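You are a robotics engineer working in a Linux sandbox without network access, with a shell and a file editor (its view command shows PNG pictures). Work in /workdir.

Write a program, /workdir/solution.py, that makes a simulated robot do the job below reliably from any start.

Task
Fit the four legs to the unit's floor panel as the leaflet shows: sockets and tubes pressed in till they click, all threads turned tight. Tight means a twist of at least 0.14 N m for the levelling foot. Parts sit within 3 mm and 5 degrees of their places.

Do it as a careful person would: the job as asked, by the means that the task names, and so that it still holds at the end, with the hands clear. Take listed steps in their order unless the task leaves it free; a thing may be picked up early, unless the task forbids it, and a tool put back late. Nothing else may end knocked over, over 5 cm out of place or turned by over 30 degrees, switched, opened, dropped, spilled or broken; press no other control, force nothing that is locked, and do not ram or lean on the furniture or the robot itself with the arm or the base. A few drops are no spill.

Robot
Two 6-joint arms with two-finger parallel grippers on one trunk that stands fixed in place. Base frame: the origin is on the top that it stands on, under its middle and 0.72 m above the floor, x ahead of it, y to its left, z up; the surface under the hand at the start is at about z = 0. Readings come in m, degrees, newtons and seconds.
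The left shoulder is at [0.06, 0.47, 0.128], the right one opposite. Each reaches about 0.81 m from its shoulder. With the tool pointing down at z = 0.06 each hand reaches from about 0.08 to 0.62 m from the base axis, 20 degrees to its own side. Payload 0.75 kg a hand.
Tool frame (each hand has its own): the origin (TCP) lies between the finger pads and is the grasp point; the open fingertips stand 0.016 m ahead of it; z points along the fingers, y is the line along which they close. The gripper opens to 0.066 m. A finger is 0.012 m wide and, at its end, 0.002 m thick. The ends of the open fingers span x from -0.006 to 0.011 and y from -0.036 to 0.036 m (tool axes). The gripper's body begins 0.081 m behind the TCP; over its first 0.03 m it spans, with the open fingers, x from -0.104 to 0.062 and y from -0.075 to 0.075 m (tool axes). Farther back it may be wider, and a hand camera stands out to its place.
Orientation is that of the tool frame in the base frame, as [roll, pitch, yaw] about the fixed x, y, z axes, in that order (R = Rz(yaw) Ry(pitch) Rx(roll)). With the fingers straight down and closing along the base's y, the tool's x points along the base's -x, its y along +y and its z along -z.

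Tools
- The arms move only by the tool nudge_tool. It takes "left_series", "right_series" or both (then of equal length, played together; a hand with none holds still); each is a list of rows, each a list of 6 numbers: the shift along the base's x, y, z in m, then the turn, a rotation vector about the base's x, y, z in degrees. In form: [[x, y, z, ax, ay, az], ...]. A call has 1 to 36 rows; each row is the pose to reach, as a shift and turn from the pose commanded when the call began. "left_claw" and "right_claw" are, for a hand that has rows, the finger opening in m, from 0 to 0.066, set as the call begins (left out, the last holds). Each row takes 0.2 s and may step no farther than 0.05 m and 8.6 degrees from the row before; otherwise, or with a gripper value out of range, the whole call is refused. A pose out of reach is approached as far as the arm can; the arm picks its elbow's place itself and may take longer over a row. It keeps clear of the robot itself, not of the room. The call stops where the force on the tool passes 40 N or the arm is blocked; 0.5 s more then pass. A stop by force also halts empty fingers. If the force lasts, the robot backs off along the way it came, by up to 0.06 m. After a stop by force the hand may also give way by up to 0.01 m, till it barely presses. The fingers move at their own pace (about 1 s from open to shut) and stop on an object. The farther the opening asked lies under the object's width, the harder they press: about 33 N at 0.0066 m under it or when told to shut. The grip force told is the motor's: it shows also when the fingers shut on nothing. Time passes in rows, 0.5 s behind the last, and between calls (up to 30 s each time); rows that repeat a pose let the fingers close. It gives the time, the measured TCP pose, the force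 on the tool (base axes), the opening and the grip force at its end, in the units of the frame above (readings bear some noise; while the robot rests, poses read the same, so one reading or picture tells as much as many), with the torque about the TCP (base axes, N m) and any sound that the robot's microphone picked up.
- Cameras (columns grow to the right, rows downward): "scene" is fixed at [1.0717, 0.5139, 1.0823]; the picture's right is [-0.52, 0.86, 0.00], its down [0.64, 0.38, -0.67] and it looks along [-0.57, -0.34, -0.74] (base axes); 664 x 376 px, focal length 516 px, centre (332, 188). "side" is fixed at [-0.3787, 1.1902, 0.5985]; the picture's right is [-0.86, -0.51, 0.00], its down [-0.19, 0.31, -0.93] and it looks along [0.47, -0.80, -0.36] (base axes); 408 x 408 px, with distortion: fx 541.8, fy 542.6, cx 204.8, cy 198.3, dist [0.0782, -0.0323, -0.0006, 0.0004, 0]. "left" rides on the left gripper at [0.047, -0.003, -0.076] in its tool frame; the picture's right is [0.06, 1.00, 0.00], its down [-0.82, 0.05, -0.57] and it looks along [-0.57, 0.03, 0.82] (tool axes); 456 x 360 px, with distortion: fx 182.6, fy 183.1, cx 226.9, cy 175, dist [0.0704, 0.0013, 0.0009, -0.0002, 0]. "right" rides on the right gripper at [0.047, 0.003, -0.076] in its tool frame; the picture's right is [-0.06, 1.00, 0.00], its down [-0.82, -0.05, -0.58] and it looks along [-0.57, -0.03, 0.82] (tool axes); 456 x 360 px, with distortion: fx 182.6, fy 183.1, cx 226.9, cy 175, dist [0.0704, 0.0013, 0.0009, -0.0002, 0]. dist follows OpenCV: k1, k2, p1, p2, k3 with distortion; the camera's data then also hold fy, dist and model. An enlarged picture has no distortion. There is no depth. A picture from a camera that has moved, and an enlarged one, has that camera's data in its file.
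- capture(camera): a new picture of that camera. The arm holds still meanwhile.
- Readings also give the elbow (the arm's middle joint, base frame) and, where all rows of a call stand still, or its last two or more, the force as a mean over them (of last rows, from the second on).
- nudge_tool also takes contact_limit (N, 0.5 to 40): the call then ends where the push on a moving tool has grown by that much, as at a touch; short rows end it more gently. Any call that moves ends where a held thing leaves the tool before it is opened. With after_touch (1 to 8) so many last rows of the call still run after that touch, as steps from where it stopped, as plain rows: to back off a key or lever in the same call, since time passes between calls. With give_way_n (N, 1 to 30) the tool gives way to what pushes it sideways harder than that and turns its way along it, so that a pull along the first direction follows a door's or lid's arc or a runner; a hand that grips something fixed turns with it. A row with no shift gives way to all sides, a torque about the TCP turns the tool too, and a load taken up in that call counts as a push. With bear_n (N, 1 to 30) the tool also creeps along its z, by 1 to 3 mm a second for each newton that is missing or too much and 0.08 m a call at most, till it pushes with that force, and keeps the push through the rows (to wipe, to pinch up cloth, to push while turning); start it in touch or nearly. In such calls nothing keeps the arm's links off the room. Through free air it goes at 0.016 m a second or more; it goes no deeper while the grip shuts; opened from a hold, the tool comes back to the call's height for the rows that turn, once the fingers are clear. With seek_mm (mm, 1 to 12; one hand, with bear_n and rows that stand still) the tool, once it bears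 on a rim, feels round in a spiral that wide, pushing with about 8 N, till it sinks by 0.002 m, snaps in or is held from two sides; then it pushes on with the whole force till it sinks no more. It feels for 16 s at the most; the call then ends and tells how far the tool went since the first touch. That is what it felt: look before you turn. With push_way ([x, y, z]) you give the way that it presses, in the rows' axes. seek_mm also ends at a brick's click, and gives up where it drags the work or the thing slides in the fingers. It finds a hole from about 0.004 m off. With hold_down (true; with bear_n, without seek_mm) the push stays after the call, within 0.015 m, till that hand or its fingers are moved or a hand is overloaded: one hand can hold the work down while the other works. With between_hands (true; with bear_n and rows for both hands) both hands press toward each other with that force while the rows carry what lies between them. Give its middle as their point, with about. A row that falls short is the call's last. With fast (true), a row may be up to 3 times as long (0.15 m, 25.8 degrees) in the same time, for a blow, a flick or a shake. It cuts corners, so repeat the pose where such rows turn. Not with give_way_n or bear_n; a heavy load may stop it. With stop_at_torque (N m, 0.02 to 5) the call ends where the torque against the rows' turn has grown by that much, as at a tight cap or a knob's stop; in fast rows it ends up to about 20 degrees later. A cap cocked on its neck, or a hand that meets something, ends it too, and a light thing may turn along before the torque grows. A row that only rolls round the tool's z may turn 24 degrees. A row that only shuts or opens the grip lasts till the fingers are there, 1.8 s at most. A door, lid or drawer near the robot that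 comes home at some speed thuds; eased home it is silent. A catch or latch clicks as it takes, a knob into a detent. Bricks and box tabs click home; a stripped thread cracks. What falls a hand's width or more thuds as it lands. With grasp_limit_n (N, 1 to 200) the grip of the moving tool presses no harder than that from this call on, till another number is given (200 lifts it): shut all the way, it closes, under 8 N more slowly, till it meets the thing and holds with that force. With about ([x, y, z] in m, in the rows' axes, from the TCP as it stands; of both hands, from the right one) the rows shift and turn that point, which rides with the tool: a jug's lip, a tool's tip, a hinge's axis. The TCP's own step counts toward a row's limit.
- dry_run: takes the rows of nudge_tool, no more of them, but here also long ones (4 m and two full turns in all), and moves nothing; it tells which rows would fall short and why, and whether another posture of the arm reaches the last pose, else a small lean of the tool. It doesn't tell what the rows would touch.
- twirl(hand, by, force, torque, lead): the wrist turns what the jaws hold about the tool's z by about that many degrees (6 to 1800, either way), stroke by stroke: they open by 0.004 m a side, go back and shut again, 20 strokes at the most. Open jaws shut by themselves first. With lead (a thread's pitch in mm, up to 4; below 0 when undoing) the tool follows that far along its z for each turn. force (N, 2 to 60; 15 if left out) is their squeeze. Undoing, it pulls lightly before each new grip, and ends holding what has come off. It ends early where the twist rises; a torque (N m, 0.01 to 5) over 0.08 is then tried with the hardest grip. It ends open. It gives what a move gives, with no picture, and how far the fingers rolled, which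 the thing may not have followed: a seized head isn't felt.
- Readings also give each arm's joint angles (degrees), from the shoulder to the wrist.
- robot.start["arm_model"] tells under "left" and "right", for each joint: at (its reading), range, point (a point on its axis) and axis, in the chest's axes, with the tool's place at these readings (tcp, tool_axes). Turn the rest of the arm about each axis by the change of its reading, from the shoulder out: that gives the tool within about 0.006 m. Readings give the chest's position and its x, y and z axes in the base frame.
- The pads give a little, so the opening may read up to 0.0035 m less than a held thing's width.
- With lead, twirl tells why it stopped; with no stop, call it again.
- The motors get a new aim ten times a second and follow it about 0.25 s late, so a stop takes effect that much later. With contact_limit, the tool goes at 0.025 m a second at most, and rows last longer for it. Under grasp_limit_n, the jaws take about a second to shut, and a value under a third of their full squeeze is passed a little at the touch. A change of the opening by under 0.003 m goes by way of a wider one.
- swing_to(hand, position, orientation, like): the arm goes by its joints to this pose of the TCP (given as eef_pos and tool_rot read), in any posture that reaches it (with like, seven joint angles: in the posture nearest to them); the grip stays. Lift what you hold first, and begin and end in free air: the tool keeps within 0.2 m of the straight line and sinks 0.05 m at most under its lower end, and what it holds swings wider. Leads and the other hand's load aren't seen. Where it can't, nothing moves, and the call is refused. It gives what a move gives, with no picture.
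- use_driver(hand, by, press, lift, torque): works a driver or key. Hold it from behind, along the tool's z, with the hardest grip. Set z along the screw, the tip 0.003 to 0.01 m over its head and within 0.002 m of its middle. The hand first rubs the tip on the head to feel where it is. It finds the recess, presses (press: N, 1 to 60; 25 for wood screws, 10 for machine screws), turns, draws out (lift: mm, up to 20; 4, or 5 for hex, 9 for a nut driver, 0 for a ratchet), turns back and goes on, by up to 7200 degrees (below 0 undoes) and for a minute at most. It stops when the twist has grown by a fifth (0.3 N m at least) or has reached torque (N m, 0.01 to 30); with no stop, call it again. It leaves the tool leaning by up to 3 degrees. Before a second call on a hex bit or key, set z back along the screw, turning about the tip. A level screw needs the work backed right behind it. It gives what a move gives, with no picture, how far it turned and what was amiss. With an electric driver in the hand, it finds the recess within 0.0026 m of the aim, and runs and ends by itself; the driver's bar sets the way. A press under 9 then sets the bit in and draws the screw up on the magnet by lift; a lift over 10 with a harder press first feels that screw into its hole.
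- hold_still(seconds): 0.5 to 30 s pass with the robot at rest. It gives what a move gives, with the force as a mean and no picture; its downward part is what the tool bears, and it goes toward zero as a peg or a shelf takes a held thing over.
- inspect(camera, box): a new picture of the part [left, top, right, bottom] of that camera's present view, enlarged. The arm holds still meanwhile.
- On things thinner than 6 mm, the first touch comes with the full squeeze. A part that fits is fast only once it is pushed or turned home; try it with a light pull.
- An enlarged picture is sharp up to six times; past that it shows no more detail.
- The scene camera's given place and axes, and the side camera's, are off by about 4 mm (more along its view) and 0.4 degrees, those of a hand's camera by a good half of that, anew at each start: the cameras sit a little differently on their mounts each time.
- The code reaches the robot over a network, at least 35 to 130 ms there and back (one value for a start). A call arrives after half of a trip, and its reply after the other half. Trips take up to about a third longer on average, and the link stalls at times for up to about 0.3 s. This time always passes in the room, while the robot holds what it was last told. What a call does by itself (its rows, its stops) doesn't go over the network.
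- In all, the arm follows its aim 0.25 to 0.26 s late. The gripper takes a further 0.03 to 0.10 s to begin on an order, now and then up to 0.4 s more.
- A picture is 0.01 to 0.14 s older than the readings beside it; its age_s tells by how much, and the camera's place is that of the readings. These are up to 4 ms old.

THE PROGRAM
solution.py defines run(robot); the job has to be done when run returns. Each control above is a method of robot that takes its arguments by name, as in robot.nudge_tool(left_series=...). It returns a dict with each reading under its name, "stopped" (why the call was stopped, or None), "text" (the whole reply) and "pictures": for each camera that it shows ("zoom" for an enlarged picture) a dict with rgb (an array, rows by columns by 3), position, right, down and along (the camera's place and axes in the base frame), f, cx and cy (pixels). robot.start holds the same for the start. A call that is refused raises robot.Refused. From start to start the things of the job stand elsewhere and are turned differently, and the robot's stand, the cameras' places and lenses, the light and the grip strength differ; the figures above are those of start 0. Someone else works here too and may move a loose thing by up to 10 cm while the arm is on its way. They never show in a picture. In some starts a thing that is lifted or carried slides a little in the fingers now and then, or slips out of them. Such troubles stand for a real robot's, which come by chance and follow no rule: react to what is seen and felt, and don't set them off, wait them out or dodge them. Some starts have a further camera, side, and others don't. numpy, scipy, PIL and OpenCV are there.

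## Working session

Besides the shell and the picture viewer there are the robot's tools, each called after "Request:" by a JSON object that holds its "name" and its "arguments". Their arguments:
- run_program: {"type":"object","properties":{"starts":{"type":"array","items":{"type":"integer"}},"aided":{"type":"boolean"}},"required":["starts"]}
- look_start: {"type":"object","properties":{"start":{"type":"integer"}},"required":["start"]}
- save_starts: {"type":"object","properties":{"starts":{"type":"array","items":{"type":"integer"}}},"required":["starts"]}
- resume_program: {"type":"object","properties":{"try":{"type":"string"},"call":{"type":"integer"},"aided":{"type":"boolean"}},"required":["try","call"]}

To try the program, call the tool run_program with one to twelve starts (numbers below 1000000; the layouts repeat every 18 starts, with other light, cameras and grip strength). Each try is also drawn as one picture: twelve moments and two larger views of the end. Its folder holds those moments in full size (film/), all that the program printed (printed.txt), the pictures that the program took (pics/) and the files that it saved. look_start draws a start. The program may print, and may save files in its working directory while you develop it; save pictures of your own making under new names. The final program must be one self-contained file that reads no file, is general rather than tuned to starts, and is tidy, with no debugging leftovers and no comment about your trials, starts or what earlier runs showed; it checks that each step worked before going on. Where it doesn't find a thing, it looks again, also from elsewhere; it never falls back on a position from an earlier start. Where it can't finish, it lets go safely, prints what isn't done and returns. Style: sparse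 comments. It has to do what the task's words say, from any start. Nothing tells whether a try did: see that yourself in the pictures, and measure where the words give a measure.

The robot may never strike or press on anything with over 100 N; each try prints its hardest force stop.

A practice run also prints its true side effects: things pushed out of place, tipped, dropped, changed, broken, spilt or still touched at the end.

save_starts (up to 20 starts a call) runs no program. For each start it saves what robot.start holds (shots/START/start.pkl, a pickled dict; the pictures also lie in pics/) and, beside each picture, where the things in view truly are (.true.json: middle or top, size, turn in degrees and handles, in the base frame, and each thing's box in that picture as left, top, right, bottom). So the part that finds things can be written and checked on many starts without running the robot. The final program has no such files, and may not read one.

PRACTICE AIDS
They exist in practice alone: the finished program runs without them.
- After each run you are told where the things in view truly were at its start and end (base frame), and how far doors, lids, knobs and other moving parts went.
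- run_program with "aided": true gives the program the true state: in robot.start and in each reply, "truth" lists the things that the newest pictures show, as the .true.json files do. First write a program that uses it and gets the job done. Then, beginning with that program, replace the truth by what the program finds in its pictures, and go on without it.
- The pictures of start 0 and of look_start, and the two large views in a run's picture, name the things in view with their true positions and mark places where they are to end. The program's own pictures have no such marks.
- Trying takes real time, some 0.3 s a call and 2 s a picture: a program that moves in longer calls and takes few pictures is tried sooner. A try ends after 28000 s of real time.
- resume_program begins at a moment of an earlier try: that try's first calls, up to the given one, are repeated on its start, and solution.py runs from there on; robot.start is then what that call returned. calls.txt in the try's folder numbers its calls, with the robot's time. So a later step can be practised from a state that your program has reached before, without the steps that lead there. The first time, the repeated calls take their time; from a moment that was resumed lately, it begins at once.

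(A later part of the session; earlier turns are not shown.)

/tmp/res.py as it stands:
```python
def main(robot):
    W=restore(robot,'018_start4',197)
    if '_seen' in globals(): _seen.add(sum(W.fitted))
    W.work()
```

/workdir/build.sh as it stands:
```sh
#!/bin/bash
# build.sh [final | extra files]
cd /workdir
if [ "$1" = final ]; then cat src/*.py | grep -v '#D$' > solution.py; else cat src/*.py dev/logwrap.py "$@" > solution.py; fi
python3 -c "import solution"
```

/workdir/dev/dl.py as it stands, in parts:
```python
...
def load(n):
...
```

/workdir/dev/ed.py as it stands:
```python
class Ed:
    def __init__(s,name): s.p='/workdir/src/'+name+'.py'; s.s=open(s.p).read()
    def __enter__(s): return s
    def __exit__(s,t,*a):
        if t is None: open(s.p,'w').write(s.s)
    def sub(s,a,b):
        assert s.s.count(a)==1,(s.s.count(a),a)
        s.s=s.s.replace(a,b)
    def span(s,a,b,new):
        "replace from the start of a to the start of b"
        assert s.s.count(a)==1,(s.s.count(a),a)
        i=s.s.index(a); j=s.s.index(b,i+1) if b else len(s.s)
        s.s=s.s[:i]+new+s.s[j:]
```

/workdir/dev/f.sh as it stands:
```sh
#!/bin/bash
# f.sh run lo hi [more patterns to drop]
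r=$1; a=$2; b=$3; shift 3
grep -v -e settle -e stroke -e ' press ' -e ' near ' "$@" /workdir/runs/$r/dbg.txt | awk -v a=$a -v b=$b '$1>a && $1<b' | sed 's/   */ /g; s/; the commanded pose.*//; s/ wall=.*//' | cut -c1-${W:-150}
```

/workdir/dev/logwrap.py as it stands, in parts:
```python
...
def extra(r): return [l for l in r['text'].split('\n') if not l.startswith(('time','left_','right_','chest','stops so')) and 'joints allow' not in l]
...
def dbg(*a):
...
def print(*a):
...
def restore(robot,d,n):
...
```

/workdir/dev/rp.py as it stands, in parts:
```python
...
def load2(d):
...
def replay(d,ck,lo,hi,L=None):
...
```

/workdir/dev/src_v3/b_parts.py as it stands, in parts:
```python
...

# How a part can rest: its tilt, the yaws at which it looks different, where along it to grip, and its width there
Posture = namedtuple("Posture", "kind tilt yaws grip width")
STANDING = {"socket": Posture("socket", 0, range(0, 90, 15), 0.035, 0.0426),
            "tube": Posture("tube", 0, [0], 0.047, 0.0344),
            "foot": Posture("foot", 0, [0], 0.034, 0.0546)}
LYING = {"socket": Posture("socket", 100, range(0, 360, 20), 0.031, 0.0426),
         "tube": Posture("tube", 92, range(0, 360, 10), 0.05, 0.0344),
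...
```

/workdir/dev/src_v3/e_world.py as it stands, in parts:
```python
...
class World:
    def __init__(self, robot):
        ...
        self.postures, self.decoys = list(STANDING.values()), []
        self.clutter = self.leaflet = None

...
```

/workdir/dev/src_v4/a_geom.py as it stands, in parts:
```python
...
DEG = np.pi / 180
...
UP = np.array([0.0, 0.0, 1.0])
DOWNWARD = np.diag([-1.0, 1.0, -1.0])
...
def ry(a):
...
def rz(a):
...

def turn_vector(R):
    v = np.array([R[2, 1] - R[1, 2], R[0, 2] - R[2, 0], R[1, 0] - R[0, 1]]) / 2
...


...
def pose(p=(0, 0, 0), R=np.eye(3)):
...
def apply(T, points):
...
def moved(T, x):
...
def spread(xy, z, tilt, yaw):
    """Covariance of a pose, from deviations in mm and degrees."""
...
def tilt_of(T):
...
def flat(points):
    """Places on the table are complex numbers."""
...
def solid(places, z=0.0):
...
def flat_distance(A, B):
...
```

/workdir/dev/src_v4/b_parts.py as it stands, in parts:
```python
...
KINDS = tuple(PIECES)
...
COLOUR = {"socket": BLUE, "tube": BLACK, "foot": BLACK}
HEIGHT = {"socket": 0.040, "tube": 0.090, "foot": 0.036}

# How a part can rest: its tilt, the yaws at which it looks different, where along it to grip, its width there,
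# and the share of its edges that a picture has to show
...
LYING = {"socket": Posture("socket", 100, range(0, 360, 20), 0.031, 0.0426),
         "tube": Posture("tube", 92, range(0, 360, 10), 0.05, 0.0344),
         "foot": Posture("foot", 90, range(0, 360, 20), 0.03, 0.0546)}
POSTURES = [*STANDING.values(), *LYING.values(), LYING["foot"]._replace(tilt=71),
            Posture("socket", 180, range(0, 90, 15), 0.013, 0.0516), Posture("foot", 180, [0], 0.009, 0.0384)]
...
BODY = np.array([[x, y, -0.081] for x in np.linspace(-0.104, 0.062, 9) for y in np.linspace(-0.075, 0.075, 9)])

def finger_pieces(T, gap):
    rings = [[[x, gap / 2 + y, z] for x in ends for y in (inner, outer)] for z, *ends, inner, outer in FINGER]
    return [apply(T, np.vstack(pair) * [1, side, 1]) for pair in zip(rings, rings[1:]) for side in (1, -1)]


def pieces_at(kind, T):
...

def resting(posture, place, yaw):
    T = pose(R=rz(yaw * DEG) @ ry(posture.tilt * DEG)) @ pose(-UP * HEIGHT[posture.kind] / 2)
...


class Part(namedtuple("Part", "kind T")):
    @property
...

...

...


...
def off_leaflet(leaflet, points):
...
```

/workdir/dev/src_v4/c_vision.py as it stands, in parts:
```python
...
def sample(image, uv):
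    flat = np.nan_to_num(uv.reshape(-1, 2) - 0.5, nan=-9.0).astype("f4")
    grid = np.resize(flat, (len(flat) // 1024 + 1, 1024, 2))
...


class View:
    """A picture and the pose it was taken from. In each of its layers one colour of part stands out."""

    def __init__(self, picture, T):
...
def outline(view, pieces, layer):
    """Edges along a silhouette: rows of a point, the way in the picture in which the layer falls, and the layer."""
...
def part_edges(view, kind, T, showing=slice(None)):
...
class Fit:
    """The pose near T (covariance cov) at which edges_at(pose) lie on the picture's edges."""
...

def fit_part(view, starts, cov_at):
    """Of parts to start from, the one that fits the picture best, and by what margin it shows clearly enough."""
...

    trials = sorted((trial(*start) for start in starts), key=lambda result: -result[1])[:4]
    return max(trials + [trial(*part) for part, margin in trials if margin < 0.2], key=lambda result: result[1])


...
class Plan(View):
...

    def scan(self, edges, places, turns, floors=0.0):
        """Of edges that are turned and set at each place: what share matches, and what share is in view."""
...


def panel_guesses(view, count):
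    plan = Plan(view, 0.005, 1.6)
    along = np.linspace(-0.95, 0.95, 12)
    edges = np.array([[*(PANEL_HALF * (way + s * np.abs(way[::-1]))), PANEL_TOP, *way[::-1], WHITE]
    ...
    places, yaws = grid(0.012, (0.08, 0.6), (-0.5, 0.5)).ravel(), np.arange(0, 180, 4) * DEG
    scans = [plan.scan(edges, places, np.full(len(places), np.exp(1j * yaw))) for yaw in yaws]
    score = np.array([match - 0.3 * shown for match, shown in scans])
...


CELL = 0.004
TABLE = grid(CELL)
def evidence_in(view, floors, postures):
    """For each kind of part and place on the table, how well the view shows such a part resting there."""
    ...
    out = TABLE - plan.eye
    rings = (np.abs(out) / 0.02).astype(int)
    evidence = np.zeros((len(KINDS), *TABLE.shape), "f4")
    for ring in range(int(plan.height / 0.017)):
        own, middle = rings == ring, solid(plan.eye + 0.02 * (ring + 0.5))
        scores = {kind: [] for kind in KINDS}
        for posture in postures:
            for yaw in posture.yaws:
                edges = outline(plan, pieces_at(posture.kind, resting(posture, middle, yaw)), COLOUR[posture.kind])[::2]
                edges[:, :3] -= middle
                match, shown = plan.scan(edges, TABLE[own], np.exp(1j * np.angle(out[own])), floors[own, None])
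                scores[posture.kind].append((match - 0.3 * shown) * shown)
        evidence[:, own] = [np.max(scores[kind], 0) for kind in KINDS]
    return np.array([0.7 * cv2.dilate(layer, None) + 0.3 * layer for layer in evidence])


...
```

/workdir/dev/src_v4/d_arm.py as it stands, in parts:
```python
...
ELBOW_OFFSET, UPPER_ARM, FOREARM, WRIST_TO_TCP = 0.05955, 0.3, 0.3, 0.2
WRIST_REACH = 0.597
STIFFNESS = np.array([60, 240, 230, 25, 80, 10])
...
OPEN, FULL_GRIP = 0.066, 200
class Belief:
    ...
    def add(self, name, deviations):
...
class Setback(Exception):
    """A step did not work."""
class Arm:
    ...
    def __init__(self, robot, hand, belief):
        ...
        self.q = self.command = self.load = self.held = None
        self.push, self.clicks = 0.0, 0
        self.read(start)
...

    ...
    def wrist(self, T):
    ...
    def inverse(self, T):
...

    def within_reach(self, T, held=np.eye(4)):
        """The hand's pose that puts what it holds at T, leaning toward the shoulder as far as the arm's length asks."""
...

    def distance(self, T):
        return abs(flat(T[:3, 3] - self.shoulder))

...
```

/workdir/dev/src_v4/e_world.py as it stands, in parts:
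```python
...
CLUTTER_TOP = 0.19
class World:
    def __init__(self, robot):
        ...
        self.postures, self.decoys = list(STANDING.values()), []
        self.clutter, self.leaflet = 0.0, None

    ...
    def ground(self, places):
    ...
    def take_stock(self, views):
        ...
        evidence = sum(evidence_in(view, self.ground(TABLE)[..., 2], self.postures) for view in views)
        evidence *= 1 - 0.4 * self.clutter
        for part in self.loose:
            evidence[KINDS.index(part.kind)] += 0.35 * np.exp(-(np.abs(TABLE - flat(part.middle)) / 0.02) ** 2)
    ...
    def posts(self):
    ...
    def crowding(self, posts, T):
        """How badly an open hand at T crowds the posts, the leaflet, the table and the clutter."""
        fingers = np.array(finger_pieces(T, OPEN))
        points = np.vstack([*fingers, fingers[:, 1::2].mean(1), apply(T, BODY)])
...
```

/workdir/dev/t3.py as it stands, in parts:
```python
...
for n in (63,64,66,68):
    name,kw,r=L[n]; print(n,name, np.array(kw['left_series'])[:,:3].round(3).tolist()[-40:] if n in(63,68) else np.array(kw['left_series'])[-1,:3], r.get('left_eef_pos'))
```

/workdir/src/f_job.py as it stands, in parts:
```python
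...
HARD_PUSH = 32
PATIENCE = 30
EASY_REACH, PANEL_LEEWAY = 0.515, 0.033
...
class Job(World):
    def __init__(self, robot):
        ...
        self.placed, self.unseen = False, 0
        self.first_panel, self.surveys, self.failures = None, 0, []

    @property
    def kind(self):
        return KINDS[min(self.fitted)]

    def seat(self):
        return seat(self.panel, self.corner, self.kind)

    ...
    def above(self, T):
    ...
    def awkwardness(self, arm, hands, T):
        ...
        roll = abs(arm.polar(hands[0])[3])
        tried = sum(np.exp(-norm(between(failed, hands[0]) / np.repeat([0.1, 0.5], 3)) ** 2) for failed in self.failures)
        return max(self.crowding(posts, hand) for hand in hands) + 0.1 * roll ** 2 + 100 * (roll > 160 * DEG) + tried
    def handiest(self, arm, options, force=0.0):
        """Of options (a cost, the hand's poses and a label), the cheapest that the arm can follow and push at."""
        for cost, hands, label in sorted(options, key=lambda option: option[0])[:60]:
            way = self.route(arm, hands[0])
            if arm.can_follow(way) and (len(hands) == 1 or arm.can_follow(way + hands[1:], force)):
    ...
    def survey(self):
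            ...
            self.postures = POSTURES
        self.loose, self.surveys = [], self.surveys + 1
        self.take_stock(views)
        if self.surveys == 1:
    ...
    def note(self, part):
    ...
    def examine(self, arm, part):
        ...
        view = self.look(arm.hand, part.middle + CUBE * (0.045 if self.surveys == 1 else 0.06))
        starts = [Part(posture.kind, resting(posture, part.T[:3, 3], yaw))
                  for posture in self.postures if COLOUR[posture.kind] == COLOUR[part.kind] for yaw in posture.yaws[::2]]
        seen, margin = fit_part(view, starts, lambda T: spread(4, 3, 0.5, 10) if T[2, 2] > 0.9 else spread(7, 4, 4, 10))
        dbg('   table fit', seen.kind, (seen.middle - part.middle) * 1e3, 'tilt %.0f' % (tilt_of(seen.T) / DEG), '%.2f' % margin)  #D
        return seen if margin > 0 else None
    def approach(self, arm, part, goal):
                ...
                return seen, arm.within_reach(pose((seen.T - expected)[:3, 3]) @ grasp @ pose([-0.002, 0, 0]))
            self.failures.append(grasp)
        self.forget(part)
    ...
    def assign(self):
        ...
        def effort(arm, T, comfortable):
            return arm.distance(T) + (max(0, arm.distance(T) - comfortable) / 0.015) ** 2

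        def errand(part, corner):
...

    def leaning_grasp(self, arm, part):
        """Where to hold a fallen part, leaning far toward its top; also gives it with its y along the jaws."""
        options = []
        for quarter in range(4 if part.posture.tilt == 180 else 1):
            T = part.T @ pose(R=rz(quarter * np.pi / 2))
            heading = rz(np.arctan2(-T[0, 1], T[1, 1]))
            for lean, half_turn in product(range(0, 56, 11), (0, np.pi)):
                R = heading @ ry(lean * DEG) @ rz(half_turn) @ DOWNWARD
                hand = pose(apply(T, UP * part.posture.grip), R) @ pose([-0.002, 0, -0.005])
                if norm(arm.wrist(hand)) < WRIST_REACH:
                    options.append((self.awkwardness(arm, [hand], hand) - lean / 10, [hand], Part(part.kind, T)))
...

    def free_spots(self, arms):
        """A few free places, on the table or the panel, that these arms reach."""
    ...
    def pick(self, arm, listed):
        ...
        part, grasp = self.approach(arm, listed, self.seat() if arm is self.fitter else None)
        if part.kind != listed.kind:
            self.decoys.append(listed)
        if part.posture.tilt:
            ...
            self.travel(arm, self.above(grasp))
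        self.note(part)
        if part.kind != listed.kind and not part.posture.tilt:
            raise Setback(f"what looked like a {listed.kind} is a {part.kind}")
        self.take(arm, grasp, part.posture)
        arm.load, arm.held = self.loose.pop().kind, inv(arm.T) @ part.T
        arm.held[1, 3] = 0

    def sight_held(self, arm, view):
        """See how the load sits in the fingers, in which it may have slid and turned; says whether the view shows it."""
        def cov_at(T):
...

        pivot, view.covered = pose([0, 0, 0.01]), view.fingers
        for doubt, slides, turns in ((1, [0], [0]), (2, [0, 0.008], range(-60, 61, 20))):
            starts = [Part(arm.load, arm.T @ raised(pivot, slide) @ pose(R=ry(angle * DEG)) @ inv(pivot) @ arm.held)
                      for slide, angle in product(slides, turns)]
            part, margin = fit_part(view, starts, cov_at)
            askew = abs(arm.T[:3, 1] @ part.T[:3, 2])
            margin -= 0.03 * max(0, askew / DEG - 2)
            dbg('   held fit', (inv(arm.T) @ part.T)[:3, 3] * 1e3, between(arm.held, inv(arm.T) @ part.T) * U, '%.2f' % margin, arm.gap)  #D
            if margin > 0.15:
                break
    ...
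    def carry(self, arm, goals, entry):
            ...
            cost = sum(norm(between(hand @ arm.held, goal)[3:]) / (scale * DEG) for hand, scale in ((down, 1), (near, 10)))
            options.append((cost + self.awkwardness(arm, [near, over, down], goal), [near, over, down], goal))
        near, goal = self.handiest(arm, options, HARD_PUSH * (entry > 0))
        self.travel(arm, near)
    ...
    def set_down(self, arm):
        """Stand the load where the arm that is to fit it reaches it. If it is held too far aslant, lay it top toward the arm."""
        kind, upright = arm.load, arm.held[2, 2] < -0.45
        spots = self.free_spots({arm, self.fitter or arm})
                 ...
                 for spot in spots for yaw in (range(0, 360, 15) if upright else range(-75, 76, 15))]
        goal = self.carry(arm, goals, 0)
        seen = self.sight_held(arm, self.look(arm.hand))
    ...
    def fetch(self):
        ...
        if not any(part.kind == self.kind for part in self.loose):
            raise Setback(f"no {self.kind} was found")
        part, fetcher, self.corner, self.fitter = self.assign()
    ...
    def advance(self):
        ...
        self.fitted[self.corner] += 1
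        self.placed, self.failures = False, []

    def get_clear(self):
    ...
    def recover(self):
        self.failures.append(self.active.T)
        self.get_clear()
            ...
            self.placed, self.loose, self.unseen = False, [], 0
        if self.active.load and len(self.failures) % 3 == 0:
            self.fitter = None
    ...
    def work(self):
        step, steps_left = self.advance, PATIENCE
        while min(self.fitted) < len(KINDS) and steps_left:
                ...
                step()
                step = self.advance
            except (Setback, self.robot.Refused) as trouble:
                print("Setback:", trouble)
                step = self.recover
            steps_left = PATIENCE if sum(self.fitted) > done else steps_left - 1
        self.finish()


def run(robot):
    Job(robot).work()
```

View /tmp/f.png

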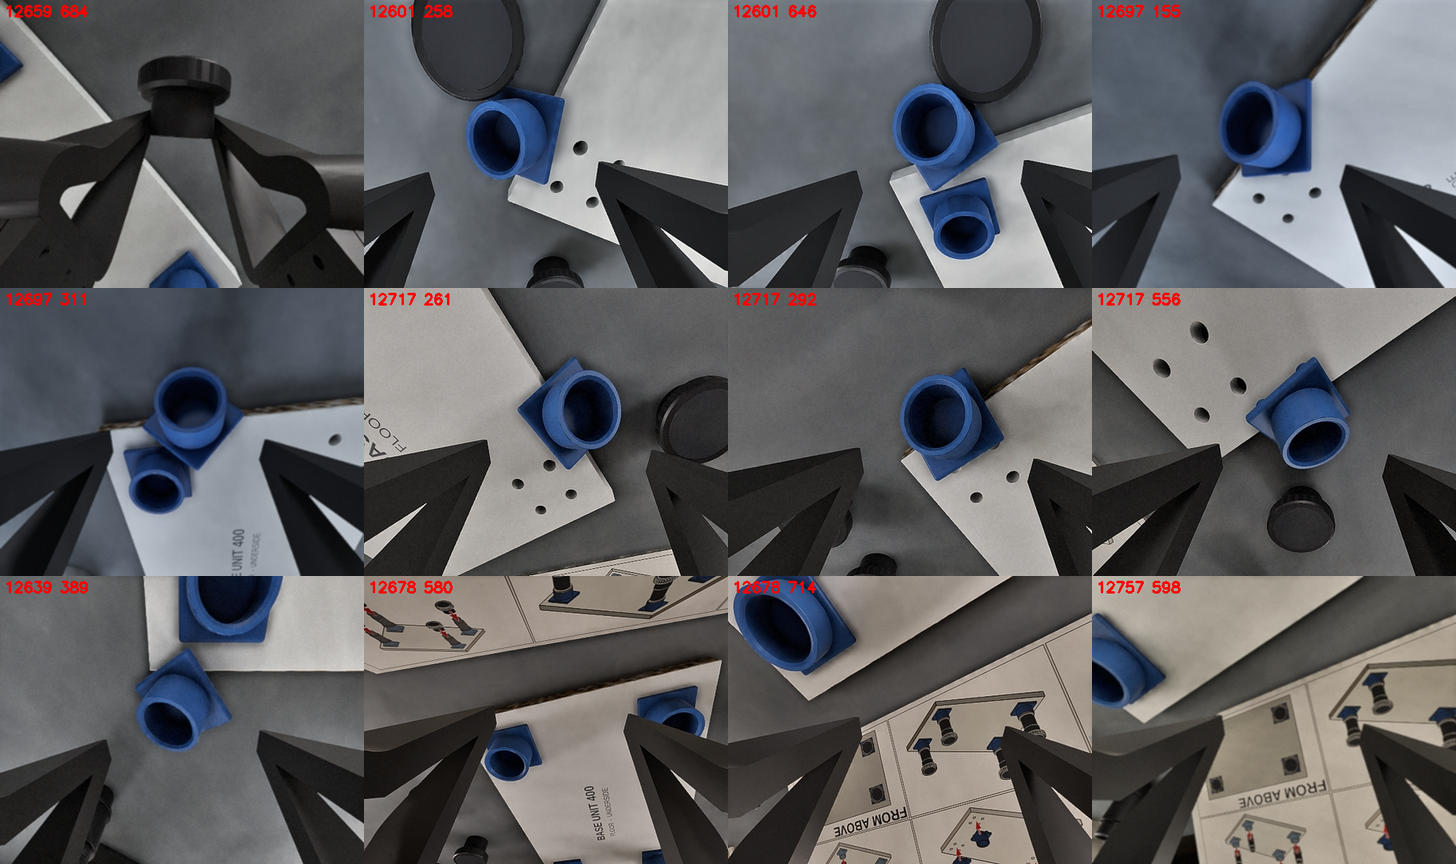

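```bash
cd /workdir/dev; W=130 ./f.sh 022_start12738 70 490 -e 'panel?' -e 'on leg' | sed 's/survey.*/survey/; s/Setback: the //' | grep -v -e ' lower ' -e 'table fit socket .*-0\.[0-9]*$' | head -64; python3 - <<'EOF'
import pickle,collections,re
for run,a,b in(('12717',400,477),('12757',630,707)):
    L=pickle.load(open('/workdir/runs/022_start%s/log.pkl'%run,'rb'))
    print(run,[re.sub(r'.*\(row \d+: |short by | degrees.*','',r['text']).replace("the arm would meet the robot's body",'body') for n,kw,r in L[a:b] if n=='dry_run'][-13:])
EOF
W=130 ./f.sh 022_start12717 455 478 -e survey;  W=130 ./f.sh 022_start12757 685 708 -e survey
```

```text
71 gripped 0.0419 [ 1.86 -0.19 0.05] 24.4
74 DROP socket 50 [0.19 0.2 0.16]
74 !! Setback: test drop
134 survey
134 CK socket [0.28 0.44] left 1 left t=240
137 option cost 0.02 of 0.02 32 polar [-40.01 0.48 0.04 18.79 0. 0. ]
141 table fit socket [-1.48 1.68 0.43] tilt 0 0.30
143 gripped 0.0419 [-0.51 -0.51 0.23] 24.5
145 option cost 0.47 of 0.47 32 polar [-40.2 0.48 0.04 -80.45 -0.07 0.18]
147 held fit [ 1.66 -0.27 35.91] [-0.06 -0.27 0.68 -0.11 0.08 -0.21] 0.29 0.0419
157 CK socket [ 0.22 -0.33] right 3 right t=313
160 option cost 0.10 of 0.10 32 polar [57.33 0.41 0.04 2.53 0. 0. ]
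164 table fit socket [-2.28 -1.54 -0.07] tilt 0 0.30
166 gripped 0.0412 [ 0.69 -0.46 0.15] 25.0
169 DROP socket 20 [ 0.27 -0.17 0.16]
169 !! Setback: test drop
230 survey
230 CK socket [0.18 0.12] left 2 left t=444
233 option cost 0.01 of 0.01 32 polar [-56.58 0.38 0.04 -12.82 0. 0. ]
237 table fit socket [-0.11 0.98 -0.1 ] tilt 180 0.22
238 option cost -5.26 of -5.26 0.0 polar [-72.04 0.37 0.03 27.85 25.69 -48.63]
241 gripped 0.051 [0.89 1.59 0.04] 25.3
243 option cost 0.00 of 0.00 0 polar [12.84 0.47 0.03 -0.39 0.51 25.03]
245 held fit [-8.71 -0.41 -1.68] [ 0.18 -0.41 0.38 -1. -0.24 -0.13] 0.22 0.051
250 CK socket [ 0.27 -0.18] right 3 right t=515
251 !! left arm was stopped: out of reach
258 CK socket [ 0.27 -0.18] right 3 right t=524
260 option cost 0.07 of 0.07 0 polar [54.73 0.36 0.04 30. 0. 0. ]
265 option cost 0.17 of 0.17 0 polar [ 54.73 0.36 0.04 -75. 0. 0. ]
270 option cost 0.26 of 0.26 0 polar [54.73 0.36 0.04 75. 0. 0. ]
275 option cost 0.43 of 0.43 0 polar [ 54.73 0.36 0.04 -30. 0. 0. ]
279 !! Setback: what looked like a socket is none
284 CK socket [ 0.06 -0.14] right 3 right t=593
286 option cost 0.10 of 0.10 32 polar [ 57.39 0.41 0.04 -10.58 0. 0. ]
290 table fit socket [-1.17 1.14 -0.09] tilt 0 0.29
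292 gripped 0.0419 [ 0.65 -1.24 -1.55] 24.5
294 option cost 0.47 of 0.47 32 polar [57.5 0.41 0.04 38.73 0.39 -0.1 ]
296 held fit [ 1.76 -0.11 34.21] [ 0.15 -0.11 0.76 -0.01 -0.2 0.54] 0.30 0.0419
306 CK socket [0.51 0.57] left 2 left t=629
309 option cost 0.01 of 0.01 32 polar [-56.65 0.38 0.04 -3.03 0. 0. ]
313 table fit socket [0.46 0.27 5.35] tilt 101 0.21
314 option cost -5.45 of -5.45 0.0 polar [ 12.85 0.45 0.03 0.1 0.1 -55. ]
321 gripped 0.042 [ 1.12 -0.54 0.85] 25.3
329 option cost 0.67 of 0.64 0 polar [ 24.85 0.39 0.03 -29.07 22.03 39.58]
331 held fit [-16.81 -0.28 25.93] [ 1.94 -0.28 -0.55 0.1 -0.04 -0.47] 0.30 0.042
337 CK socket [0.41 0.64] left 2 left t=679
339 option cost 0.00 of 0.00 32 polar [-56.65 0.38 0.04 -5.61 0. 0. ]
343 table fit socket [-0.49 -0.58 1.12] tilt 0 0.29
346 gripped 0.042 [-0.63 0.36 0.65] 24.8
349 DROP socket 50 [0.32 0.2 0.16]
349 !! Setback: test drop
409 survey
409 CK socket [ 0.27 -0.18] right 0 right t=804
411 option cost 0.09 of 0.09 32 polar [42.74 0.52 0.04 44.13 0. 0. ]
417 option cost 0.74 of 0.74 32 polar [42.74 0.52 0.04 44.13 0. 0. ]
424 option cost 0.75 of 0.75 32 polar [42.74 0.52 0.04 14.28 0. 0. ]
430 option cost 1.33 of 1.33 32 polar [ 42.74 0.52 0.04 -30.34 0. 0. ]
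434 table fit socket [ 1.63 8.02 -4.74] tilt 145 0.01
435 option cost -3.42 of -3.42 0.0 polar [ 54.81 0.36 0.03 37.93 27.05 -34.71]
442 gripped 0.0511 [ 1.49 -0.03 1.79] 24.4
456 option cost 29.98 of 19.01 0 polar [ 77.73 0.35 0.02 -71.82 67.64 21.72]
457 !! right arm was stopped: stopped in row 31 (right hand): the force on the tool passed its limit at 63 N (the rea
484 option cost 30.61 of 19.01 0 polar [ 77.73 0.35 0.02 -71.82 67.64 21.72]
485 !! right arm was stopped: stopped in row 5 (right hand): the force on the tool passed its limit at 47 N (the read
12717 ['every row is in reach', 'every row is in reach', 'body; 0.008 m and 0.0', 'body; 0.002 m and 7.0', 'body; 0.001 m and 5.0', 'body; 0.012 m and 0.0', 'body; 0.0 m and 4.0', 'body; 0.006 m and 0.0', 'body; 0.013 m and 1.0', 'body; 0.016 m and 0.0', 'body; 0.016 m and 0.0', 'body; 0.007 m and 0.0', 'body; 0.001 m and 9.0']
12757 ['body; 0.019 m and 0.0', 'every row is in reach', 'body; 0.027 m and 0.0', 'body; 0.006 m and 0.0', 'body; 0.014 m and 0.0', 'body; 0.014 m and 0.0', 'body; 0.01 m and 0.0', 'body; 0.015 m and 0.0', 'body; 0.013 m and 0.0', 'body; 0.012 m and 0.0', 'body; 0.017 m and 0.0', 'body; 0.015 m and 0.0', 'body; 0.006 m and 0.0']
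457 CK socket [ 0.08 -0.02] left 0 left t=927
461 option cost 3.04 of 2.99 32 polar [-35.01 0.41 0.04 37.95 -6.15 7.89]
465 table fit socket [-2.05 0.32 4.52] tilt 101 0.19
477 !! Setback: the left arm can't reach the place
688 CK tube [ 0.07 -0.04] right 3 right t=1341
691 option cost 1.78 of 1.14 0 polar [ 88.4 0.43 0.05 -120. 0. 0. ]
695 table fit tube [ 2.32 -2.2 -27.6 ] tilt 92 0.19
707 !! Setback: the right arm can't reach the place
```

```bash
cd /workdir/dev; python3 - <<'EOF'
import pickle,glob,re
for d in sorted(glob.glob('/workdir/runs/022_*')):
    L=pickle.load(open(d+'/log.pkl','rb'))
    for n,kw,r in L:
        if n=='nudge_tool' and 'text' in r and 'out of reach' in r['text']:
            h='left' if 'left_series' in kw else 'right'
            print(d[-5:],r['n'],h[0],len(kw[h+'_series']),re.sub(r'.*can: ','',[l for l in r['text'].split('\n') if 'out of reach' in l][0])[:150],[round(x) for x in r[h+'_joint angles']])
print(L[0][2]['arm_model']['left']['range'])
import collections
w=collections.Counter()
for n,kw,r in L[1:]: w[n]+=r.get('wall',0)
print(w)
EOF
grep -h END ../runs/022_*/dbg.txt | tr '\n' ' '
```

```text
12601 414 l 19 row 4 (row 4: joint 5 at its end (1 is at the shoulder); short by 0.005 m and 0.0 degrees) [-18, 37, 0, 60, -5, 126, -14]
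12601 416 l 5 row 2 (row 2: joint 5 at its end (1 is at the shoulder); short by 0.008 m and 0.0 degrees) [-18, 36, 0, 60, -6, 126, -14]
12620 169 l 12 row 4 (row 4: joint 5 at its end (1 is at the shoulder); short by 0.009 m and 0.0 degrees) [-17, 45, 0, 37, 1, 125, -2]
12620 171 l 5 row 2 (row 2: joint 5 at its end (1 is at the shoulder); short by 0.006 m and 0.0 degrees) [-17, 44, 0, 37, 1, 125, -1]
12620 341 l 32 row 4 (row 4: joint 5 at its end (1 is at the shoulder); short by 0.007 m and 0.0 degrees) [-18, 36, 0, 60, -18, 125, -27]
12620 343 l 5 row 1 (row 1: joint 5 at its end (1 is at the shoulder); short by 0.004 m and 0.0 degrees) [-18, 36, 0, 60, -18, 126, -27]
12639 488 l 35 row 4 (row 4: joint 5 at its end (1 is at the shoulder); short by 0.018 m and 1.0 degrees) [-16, 38, 0, 61, -11, 125, -14]
12639 490 l 5 row 1 (row 1: joint 5 at its end (1 is at the shoulder); short by 0.004 m and 0.0 degrees) [-16, 37, 0, 61, -11, 125, -14]
12639 492 l 5 row 1 (row 1: joint 5 at its end (1 is at the shoulder); short by 0.008 m and 0.0 degrees) [-16, 37, 0, 61, -11, 126, -14]
12639 494 l 5 row 2 (row 2: joint 5 at its end (1 is at the shoulder); short by 0.008 m and 0.0 degrees) [-16, 36, 0, 61, -11, 126, -14]
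12659 75 l 5 row 1 (row 1: the arm can't take that pose from this posture; short by 0.004 m and 2.0 degrees) [75, -24, 0, 147, -36, -4, 32]
12659 211 l 5 row 1 (row 1: the arm can't take that pose from this posture; short by 0.008 m and 2.0 degrees) [46, -4, 0, 129, -40, -3, 36]
12678 807 l 15 row 8 (row 8: the arm can't take that pose from this posture; short by 0.01 m and 1.0 degrees) [-12, -14, 0, 150, 2, 1, -1]
12678 862 l 35 row 4 (row 4: joint 5 at its end (1 is at the shoulder); short by 0.013 m and 0.0 degrees) [-17, 28, 0, 72, 10, 125, 11]
12678 864 l 5 row 1 (row 1: joint 5 at its end (1 is at the shoulder); short by 0.004 m and 0.0 degrees) [-17, 28, 0, 72, 11, 126, 11]
12678 866 l 5 row 2 (row 2: joint 5 at its end (1 is at the shoulder); short by 0.005 m and 0.0 degrees) [-17, 27, 0, 72, 11, 126, 11]
12678 868 l 5 row 1 (row 1: joint 5 at its end (1 is at the shoulder); short by 0.004 m and 0.0 degrees) [-17, 27, 0, 72, 11, 125, 12]
12697 221 r 5 row 1 (row 1: the arm can't take that pose from this posture; short by 0.011 m and 1.0 degrees) [52, -4, 0, 129, -17, -1, 16]
12697 225 r 5 row 2 (row 2: the arm can't take that pose from this posture; short by 0.005 m and 0.0 degrees) [52, -5, 0, 129, -19, 0, 17]
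12717 173 r 16 row 2 (row 2: the arm can't take that pose from this posture; short by 0.004 m and 3.0 degrees) [77, -8, 0, 130, 12, -1, -6]
12738 251 l 16 row 4 (row 4: joint 5 at its end (1 is at the shoulder); short by 0.004 m and 0.0 degrees) [-12, 47, 0, 33, -2, 126, 0]
12757 261 l 13 row 2 (row 2: the arm can't take that pose from this posture; short by 0.005 m and 1.0 degrees) [-26, -27, 0, 150, 1, 3, -4]
12757 321 l 22 row 2 (row 2: the arm can't take that pose from this posture; short by 0.01 m and 6.0 degrees) [-27, -28, 0, 148, 13, 0, -19]
[[-175.0, 175.0], [-104.0, 70.0], [0.0, 0.0], [2.0, 178.0], [-175.0, 175.0], [-105.0, 126.0], [-175.0, 175.0]]
Counter({'nudge_tool': 1896.646227836609, 'capture': 206.62075805664062, 'dry_run': 112.11592745780945, 'inspect': 17.846126317977905, 'swing_to': 16.914084911346436})
1537 END wall=12212 991 END wall=5600 1172 END wall=7946 885 END wall=5999 1317 END wall=9285 1261 END wall=11537 1489 END wall=11671 887 END wall=4885 1931 END wall=12981 864 END wall=6189 862 END wall=6154 756 END wall=4744 
```

```bash
cd /workdir/dev; cp -r ../src src_v5; cat > p1.py <<'EOF'
from ed import Ed
with Ed('a_geom') as e:
    e.sub('''def turn_vector(R):''','''def turns(tilts, yaws, spins=(0,)):
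    return [rz(yaw * DEG) @ ry(tilt * DEG) @ rz(spin * DEG) for tilt, yaw, spin in product(tilts, yaws, spins)]


def turn_vector(R):''')
with Ed('b_parts') as e:
    e.span('# How a part can rest','LYING =','''# How a part can rest: its tilt, the yaws at which it looks different, where along it to grip, and its width there
Posture = namedtuple("Posture", "kind tilt yaws grip width")
STANDING = {"socket": Posture("socket", 0, range(0, 90, 15), 0.035, 0.0426),
            "tube": Posture("tube", 0, [0], 0.047, 0.0344),
            "foot": Posture("foot", 0, [0], 0.034, 0.0546)}
''')
    e.span('BODY =','\n\ndef finger_pieces','''BODY = np.array(list(product(np.linspace(-0.104, 0.062, 7), np.linspace(-0.075, 0.075, 7), np.linspace(-0.081, -0.16, 4))))
''')
    e.span('def resting','class Part','''def resting(kind, R, place):
    T = pose(R=R) @ pose(-UP * HEIGHT[kind] / 2)
    return pose(place - UP * np.vstack(pieces_at(kind, T))[:, 2].min()) @ T


''')
    e.sub('''    @property
    def posture(self):''','''    @property
    def upright(self):
        return tilt_of(self.T) < 10 * DEG

    @property
    def posture(self):''')
with Ed('c_vision') as e:
    e.span('def fit_part','    trials =','''def fit_part(view, starts, cov_at, needed):
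    """Of parts to start from, the one that fits the picture best, and by how much its support passes what is needed."""
    def trial(kind, start):
        fit = Fit(view, lambda T: part_edges(view, kind, T), start, cov_at(start))
        return Part(kind, fit.T), fit.support * (fit.found > 40) - needed(Part(kind, fit.T))

''')
    e.sub('''            for yaw in posture.yaws:
                edges = outline(plan, pieces_at(posture.kind, resting(posture, middle, yaw)), COLOUR[posture.kind])[::2]
''','''            for R in turns([tilt], yaws):
                edges = outline(plan, pieces_at(kind, resting(kind, R, middle)), COLOUR[kind])[::2]
''')
    e.sub('for posture in postures:','for kind, tilt, yaws, *_ in postures:')
    e.sub('scores[posture.kind]','scores[kind]')
with Ed('d_arm') as e:
    e.sub('WRIST_REACH = 0.597','WRIST_REACH, LEAST_BEND, MOST_BEND = 0.597, 15 * DEG, 118 * DEG')
    e.sub('self.push, self.clicks = 0.0, 0','self.push, self.clicks, self.failures = 0.0, 0, []')
    e.span('    def within_reach','    def distance','''    def strain(self, T):
        """1 where the hand has to lean toward the shoulder for the arm and its wrist to reach T, -1 where away from it."""
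        twist, bend = self.inverse(T)[3:5]
        if bend * np.cos(twist) < LEAST_BEND or self.wrist(T)[:2] @ (T[:2, 3] - self.shoulder[:2]) < 0.1 * self.distance(T):
            return -1
        return int(bend > MOST_BEND or norm(self.wrist(T)) > WRIST_REACH + 1e-6)

    def within_reach(self, T, held=np.eye(4)):
        """The hand's pose that puts what it holds at T, leaning as far as it has to."""
        axis, way = np.cross(T[:3, 3] - self.shoulder, UP), self.strain(T @ inv(held))
        for _ in range(180):
            if way * self.strain(T @ inv(held)) <= 0:
                break
            T = moved(T, np.r_[0, 0, 0, way * 0.25 * DEG * axis / norm(axis)])
        return T @ inv(held)

''')
with Ed('e_world') as e:
    e.sub('self.clutter, self.leaflet = 0.0, None','self.clutter = self.leaflet = None')
    e.sub('''        evidence *= 1 - 0.4 * self.clutter
''','''        if self.clutter is not None:
            evidence *= (1 - 0.4 * self.clutter) * (off_leaflet(self.leaflet, solid(TABLE)) > 0)
''')
    e.span('        fingers = np.array(finger_pieces(T, OPEN))',None,'''        fingers, body = np.array(finger_pieces(T, OPEN)), apply(T, BODY)
        points = np.vstack([*fingers, fingers[:, 1::2].mean(1), body])
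        least = min(off_leaflet(self.leaflet, points).min() + 0.004, (body - self.ground(flat(body)))[:, 2].min())
        if least < 0.004:
            return np.inf
        room = np.maximum(np.abs(flat(points)[:, None] - flat(posts)) - posts[:, 2], points[:, 2:] - posts[:, 3]).min(0)
        room = np.r_[room, least - 0.008]
        cells = (flat(points) - TABLE[0, 0]) / CELL
        under = sample(self.clutter, np.c_[cells.imag, cells.real]) * (points[:, 2] < CLUTTER_TOP)
        return (np.clip(1 - room / 0.015, 0, 3) ** 2 + 10 * (room < 0.002)).sum() + 5 * under.mean()
''')
with Ed('f_job') as e:
    e.sub('''CUBE =''','''MOST_LEAN = 57 * DEG
# The share of its edges that a picture has to show of a part
CLEAR, CLEAR_IF_FALLEN = {"socket": 0.7, "tube": 0.55, "foot": 0.45}, 0.78
CUBE =''')
    e.sub('self.first_panel, self.surveys, self.failures = None, 0, []','self.first_panel, self.surveys, self.patience = None, 0, PATIENCE')
    e.sub('for failed in self.failures)','for failed in arm.failures)')
    e.sub('''        for cost, hands, label in sorted(options, key=lambda option: option[0])[:60]:
''','''        options = sorted((option for option in options if option[0] < np.inf), key=lambda option: option[0])
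        for cost, hands, label in options[:60]:
''')
    e.sub('''        self.loose, self.surveys = [], self.surveys + 1
''','''        self.loose, self.surveys, self.patience = [], self.surveys + 1, self.patience - 4
''')
    e.span('        starts = [Part(posture.kind, resting(posture, part.T','        dbg(\'   table fit','''        postures = [posture for posture in self.postures if COLOUR[posture.kind] == COLOUR[part.kind]]

        def best_of(orientations):
            starts = [Part(kind, resting(kind, R, part.T[:3, 3])) for kind, R in orientations]
            return fit_part(view, starts, lambda T: spread(4, 3, 0.5, 10) if T[2, 2] > 0.99 else spread(7, 6, 7, 10),
                            lambda seen: CLEAR[seen.kind] if seen.upright else CLEAR_IF_FALLEN)

        seen, margin = best_of((kind, R) for kind, tilt, yaws, *_ in postures for R in turns([tilt], yaws[::2]))
        if self.surveys > 1 and margin < 0.1:
            spins = (0, 30, 60) if part.kind == "socket" else [0]
            perched = best_of((part.kind, R) for R in turns(range(25, 160, 26), range(0, 360, 30), spins))
            seen, margin = max((seen, margin), perched, key=lambda result: result[1])
''')
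    e.sub('self.failures.append(grasp)','arm.failures.append(grasp)')
    e.sub('''            return arm.distance(T) + (max(0, arm.distance(T) - comfortable) / 0.015) ** 2
''','''            tried = sum(flat_distance(failed, T) < 0.06 for failed in arm.failures)
            return arm.distance(T) + (max(0, arm.distance(T) - comfortable) / 0.015) ** 2 + 0.8 * tried
''')
    e.span('    def leaning_grasp','    def free_spots','''    def leaning_grasp(self, arm, part):
        """Where to hold a fallen part: with the jaws level, and as nearly from its top as may be."""
        options, square = [], part.kind == "socket" and part.posture.tilt == 180
        for R in turns(range(-180, 180, 9), range(0, 360, 90 if square else 10)):
            hand = part.T @ pose(UP * part.posture.grip, R @ DOWNWARD) @ pose([-0.002, 0, -0.005])
            if -hand[2, 2] > np.cos(MOST_LEAN) and abs(hand[2, 1]) < 0.5 and not arm.strain(hand):
                options.append((tilt_of(R) / (10 * DEG) + (hand[2, 1] / 0.1) ** 2 + self.awkwardness(arm, [hand], hand), [hand], None))
        return self.handiest(arm, options)[0]

''')
    e.span('        if part.kind != listed.kind:\n','        self.take(arm, grasp, part.posture)','''        self.note(part)
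        if part.kind != listed.kind:
            self.decoys.append(listed)
        if not part.upright:
            self.fitter, grasp = None, self.leaning_grasp(arm, part)
            self.travel(arm, self.above(grasp))
        elif part.kind != listed.kind:
            raise Setback(f"what looked like a {listed.kind} is a {part.kind}")
''')
    e.sub('''        pivot, view.covered = pose([0, 0, 0.01]), view.fingers
''','''        def needed(part):
            askew = abs(arm.T[:3, 1] @ part.T[:3, 2])
            return CLEAR[part.kind] + 0.03 * max(0, askew / DEG - 2)

        pivot, view.covered = pose([0, 0, 0.01]), view.fingers
''')
    e.span('            part, margin = fit_part(view, starts, cov_at)',"            dbg('   held fit",'''            part, margin = fit_part(view, starts, cov_at, needed)
''')
    e.sub('if margin > 0.15:','if margin > 0.2:')
    e.sub('''            options.append((cost + self.awkwardness(arm, [near, over, down], goal), [near, over, down], goal))
''','''            cost += tilt_of(goal) / (10 * DEG) + self.awkwardness(arm, [near, over, down], goal)
            options.append((cost, [near, over, down], goal))
''')
    e.span('        kind, upright = arm.load','        goal = self.carry(arm, goals, 0)','''        kind, R = arm.load, DOWNWARD @ arm.held[:3, :3]
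        stood_up = ry(-tilt_of(R)) @ rz(-np.angle(flat(R[:, 2]))) @ R
        tilts = [tilt for tilt in (0, 10, LYING[kind].tilt, 125) if abs(tilt * DEG - tilt_of(R)) < MOST_LEAN]
        ways = [way for tilt in tilts for way in turns([tilt], range(0, 360, 15) if tilt < 45 else range(-75, 76, 15))]
        goals = [resting(kind, rz(np.angle(flat(arm.shoulder - spot))) @ way @ stood_up, spot)
                 for spot in self.free_spots({arm, self.fitter or arm}) for way in ways]
''')
    e.sub('''            raise Setback(f"no {self.kind} was found")''','''            self.decoys = []
            raise Setback(f"no {self.kind} was found")''')
    e.sub('''        self.placed, self.failures = False, []
''','''        self.placed, self.patience = False, PATIENCE
        for arm in self.arms.values():
            arm.failures = []
''')
    e.sub('self.failures.append(self.active.T)','self.active.failures.append(self.active.T)')
    e.sub('len(self.failures) % 3','len(self.active.failures) % 3')
    e.span('        step, steps_left = self.advance','        self.finish()','''        step = self.advance
        while min(self.fitted) < len(KINDS) and self.patience > 0:
            self.patience -= 1
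            try:
                step()
                step = self.advance
            except (Setback, self.robot.Refused) as trouble:
                print("Setback:", trouble)
                step = self.recover
''')
    e.sub('PATIENCE = 30','PATIENCE = 40')
EOF
python3 p1.py; cd ..; ./build.sh; cd dev; cat > t4.py <<'EOF'
from rp import *
import time
for run,ck,ns in [('12601',236,[241,246,252,258]),('12601',619,[625,646]),('12697',None,[155,311]),('12717',None,[261,292,556]),('12639',None,[389]),('12738',409,[415,434]),('12678',None,[580]),('12757',None,[598])][int(sys.argv[1])::2]:
    d='022_start'+run; L=load2(d)
    cks=sorted(int(f.split('_')[-1][:-4]) for f in glob.glob('/workdir/runs/%s/ck_*'%d))
    ins=[r['n'] for n,k,r in L if n=='inspect']
    for n in ns:
        n=min(ins,key=lambda k:abs(k-n)); c=max(k for k in cks if k<n)
        W,V,_=replay(d,c,n,n,L); view=V[0]; arm=W.arms[view.name]
        W.look=lambda *a: view
        part=min([p for p in W.loose],key=lambda p:flat_distance(p.T,arm.T))
        if flat_distance(part.T,arm.T)>.03: part=Part(W.kind,pose(W.ground(flat(arm.T[:3,3]))))
        t=time.time(); print(run,n,part.kind,end=' '); s=W.examine(arm,part); print('      %.0f s'%(time.time()-t))
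EOF
(python3 t4.py 0 > /tmp/a.txt 2>&1 &  python3 t4.py 1 > /tmp/b.txt 2>&1; wait); cat /tmp/a.txt /tmp/b.txt | paste - - | sed 's/  */ /g'
```

```text
12601 241 socket table fit socket [-1.116 0.443 7.481] tilt 34 0.21	 43 s
12601 246 socket table fit socket [-0.918 0.943 7.725] tilt 34 0.14	 37 s
12601 252 socket table fit socket [-0.885 0.283 7.678] tilt 34 0.20	 34 s
12601 258 socket table fit socket [-0.719 0.839 7.4 ] tilt 34 0.15	 32 s
12697 155 socket table fit socket [ 0.937 3.14 12.988] tilt 47 0.21	 31 s
12697 311 socket table fit socket [-2.849 -1.204 13.977] tilt 45 0.16	 33 s
12639 389 socket table fit socket [-2.698 -0.973 7.203] tilt 30 0.22	 29 s
12678 580 tube table fit tube [14.802 -3.57 13.483] tilt 80 -0.21	 11 s
12601 625 socket table fit socket [ 1.885 -0.28 7.345] tilt 34 0.20	 44 s
12601 646 socket table fit socket [ 1.74 -0.056 7.777] tilt 34 0.12	 38 s
12717 261 socket table fit socket [-1.888 -0.424 8.317] tilt 34 0.18	 34 s
12717 292 socket table fit socket [-1.015 1.119 7.471] tilt 34 0.22	 29 s
12717 556 foot table fit foot [-0.883 9.297 -6.552] tilt 1 -0.13	 17 s
12738 415 socket table fit socket [-2.04 -0.205 6.691] tilt 34 0.22	 32 s
12738 434 socket table fit socket [-2.156 -0.203 6.83 ] tilt 34 0.19	 28 s
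12757 598 tube table fit tube [ -2.666 14.21 -15.661] tilt 77 -0.34	 15 s
```

```bash
cd /workdir/dev; cat > t5.py <<'EOF'
from rp import *
import time,cProfile,pstats
W,V,L=replay('022_start12757',688,628,688)
V=[v for v in V if v.T[2,3]>0.33]; print(len(V))
pr=cProfile.Profile(); pr.enable()
E=[evidence_in(v,W.ground(TABLE)[...,2],POSTURES) for v in V[:3]]
pr.disable(); pstats.Stats(pr).sort_stats('cumtime').print_stats(10)
EOF
python3 t5.py | tail -16 | cut -c1-130
```

```text
   Ordered by: cumulative time
   List reduced from 160 to 10 due to restriction <10>

   ncalls  tottime  percall  cumtime  percall filename:lineno(function)
        3    2.163    0.721   32.916   10.972 <string>:487(evidence_in)
     6615   14.535    0.002   20.387    0.003 <string>:462(scan)
     6615    1.343    0.000    8.473    0.001 <string>:273(outline)
     6615    3.506    0.001    4.587    0.001 <string>:458(cells)
    57522    2.208    0.000    2.511    0.000 <string>:243(project)
     6615    0.252    0.000    2.299    0.000 <string>:260(mask)
   154941    1.537    0.000    1.537    0.000 {method 'reduce' of 'numpy.ufunc' objects}
    13233    0.035    0.000    1.183    0.000 {method 'mean' of 'numpy.ndarray' objects}
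```

```bash
cd /workdir/dev; cat > p1.py <<'EOF'
from ed import Ed
with Ed('c_vision') as e:
    e.span('    flat = np.nan_to_num','\n\nclass View','''    points = np.nan_to_num(uv.reshape(-1, 2) - 0.5, nan=-9.0).astype("f4")
    values = cv2.remap(image, np.resize(points, (len(points) // 1024 + 1, 1024, 2)), None, cv2.INTER_LINEAR)
    return values.reshape(-1, *image.shape[2:])[:len(points)].reshape(*uv.shape[:-1], *image.shape[2:])
''')
    e.span('    def scan(self','\n\ndef panel_guesses','''    def scan(self, edges, places, yaws, floors=0.0):
        """Of edges that are turned and set at each place: what share matches, and what share is in view."""
        spin = np.exp(1j * yaws)[..., None]
        i, j = self.cells(places[:, None] + spin * flat(edges), edges[:, 2] + floors)
        match = (self.falls[edges[:, 5].astype(int), i, j] * np.conj(spin * flat(edges[:, [4, 3]]))).real
        return np.square(np.maximum(match, 0) ** 2).mean(1), (self.covered[i, j] == 0).mean(1)
''')
    e.sub('plan.scan(edges, places, np.full(len(places), np.exp(1j * yaw)))','plan.scan(edges, places, yaw)')
    e.sub('np.exp(1j * np.angle(out[own]))','np.angle(out[own])')
    e.sub('''    rings = (np.abs(out) / 0.02).astype(int)
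''','''    rings = (np.abs(out) / 0.02).astype(int)
    busy = cv2.blur(np.abs(plan.falls).max(0) ** 4, (45, 45))[plan.cells(TABLE, 0.03)] > 0.005
''')
    e.sub('''    for ring in range(int(plan.height / 0.017)):
        own, middle = rings == ring, ''','''    for ring in np.unique(rings[busy & (rings < plan.height // 0.017)]):
        own, middle = busy & (rings == ring), ''')
with Ed('f_job') as e:
    e.sub('for doubt, slides, turns in','for doubt, slides, angles in')
    e.sub('product(slides, turns)','product(slides, angles)')
EOF
cat > t5.py <<'EOF'
from rp import *
import time
out={}
for run,ck in (('022_start12757',688),('021_start10877',61),('021_start10819',61)):
    W,V,L=replay(run,ck,ck-54,ck)
    V=[v for v in V if v.T[2,3]>0.33]; t=time.time(); W.loose=[]; W.decoys=[]
    if ck==61: W.clutter=None
    W.take_stock(V); print(run,len(V),'%.0f s'%(time.time()-t),[(p.kind[0],*p.T[:2,3].round(3).tolist()) for p in W.loose])
    print([l for l in open('/workdir/runs/%s/dbg.txt'%run) if l.startswith('%d survey'%ck)][0])
EOF
python3 p1.py; cd ..; ./build.sh; cd dev; python3 t5.py
```

```text
022_start12757 20 86 s [('f', 0.42, -0.328), ('t', 0.544, -0.3), ('t', 0.072, -0.036), ('f', 0.452, 0.464), ('f', 0.256, -0.372), ('f', 0.08, 0.324)]
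688 survey [('f', 0.42, -0.324), ('t', 0.544, -0.3), ('t', 0.072, -0.036), ('f', 0.452, 0.464), ('f', 0.256, -0.372), ('f', 0.08, 0.324)] leaflet [0.5  0.08]

021_start10877 20 10 s [('f', 0.38, 0.312), ('f', 0.46, -0.2), ('s', 0.344, -0.336), ('s', 0.452, -0.332), ('s', 0.54, 0.348), ('f', 0.292, 0.356), ('t', 0.3, -0.148), ('f', 0.26, -0.288), ('t', 0.404, 0.488), ('t', 0.168, -0.32), ('s', 0.2, 0.22), ('t', 0.288, 0.476)]
61 survey [('f', 0.38, 0.308), ('f', 0.46, -0.2), ('s', 0.344, -0.34), ('s', 0.452, -0.332), ('s', 0.54, 0.348), ('t', 0.3, -0.152), ('f', 0.26, -0.288), ('f', 0.292, 0.356), ('t', 0.404, 0.488), ('t', 0.168, -0.32), ('t', 0.284, 0.476), ('s', 0.2, 0.22)] leaflet [0.51 0.04]

021_start10819 20 12 s [('f', 0.172, -0.048), ('f', 0.424, 0.3), ('t', 0.404, -0.244), ('s', 0.348, -0.32), ('f', 0.296, 0.344), ('f', 0.292, -0.196), ('t', 0.5, -0.376), ('s', 0.18, 0.408), ('t', 0.216, 0.316), ('t', 0.36, 0.46), ('s', 0.084, -0.272), ('s', 0.044, 0.28)]
61 survey [('f', 0.172, -0.048), ('t', 0.404, -0.244), ('f', 0.424, 0.3), ('s', 0.348, -0.32), ('f', 0.296, 0.344), ('f', 0.292, -0.196), ('t', 0.5, -0.376), ('s', 0.18, 0.408), ('t', 0.36, 0.46), ('t', 0.216, 0.312), ('s', 0.084, -0.272), ('s', 0.044, 0.28)] leaflet [0.51 0.03]
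```

```bash
cd /workdir; cat > res.sh <<'EOF'
#!/bin/bash
# res.sh "run:N run:N ..." [extra.py]; stops when the present kind is all fitted
echo "def main(robot):
    def off(W): return sum(norm(np.subtract(a.reply[h+'_eef_pos'],robot.start[h+'_eef_pos'])) for h,a in W.arms.items())
    C=[(c.split(':')[0],int(c.split(':')[1])) for c in '$1'.split()]
    c=min(C,key=lambda c:off(restore(robot,*c))); W=restore(robot,*c); dbg('resumed',c,off(W))
    W.patience=PATIENCE; W.decoys=[]
    for a in W.arms.values(): a.failures=[]
    level=min(W.fitted); adv=Job.advance
    def advance(s):
        adv(s)
        if min(s.fitted)>level: s.patience=0
    Job.advance=advance
    if '_seen' in globals(): _seen.add(sum(W.fitted))
    W.work()" > /tmp/res.py; /workdir/build.sh $2 /tmp/res.py
EOF
for r in 12697 12717; do grep CK runs/022_start$r/dbg.txt | head -8 | cut -c1-50 | tr '\n' ';'; echo; done
```

```text
61 CK socket [0.13 0.29] left 3 left t=105 wall=20;133 CK socket [0.21 0.22] left 0 left t=246 wall=1;160 CK socket [0.38 0.36] left 0 left t=345 wall=1;183 CK socket [ 0.25 -0.25] right 1 right t=386 wa;206 CK socket [ 0.44 -0.17] right 2 right t=426 wa;284 CK socket [0.22 0.23] left 3 left t=565 wall=2;318 CK socket [ 0.41 -0.06] right 2 right t=675 wa;
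61 CK socket [0.25 0.35] left 1 left t=105 wall=18;133 CK socket [0.24 0.49] left 1 left t=245 wall=1;155 CK socket [ 0.07 -0.19] right 2 right t=316 wa;236 CK socket [0.34 0.28] left 0 left t=463 wall=2;268 CK socket [ 0.13 -0.01] left 0 left t=565 wall;299 CK socket [ 0.53 -0.28] right 2 right t=627 wa;380 CK socket [ 0.08 -0.02] left 0 left t=777 wall;457 CK socket [ 0.08 -0.02] left 0 left t=927 wall;
```

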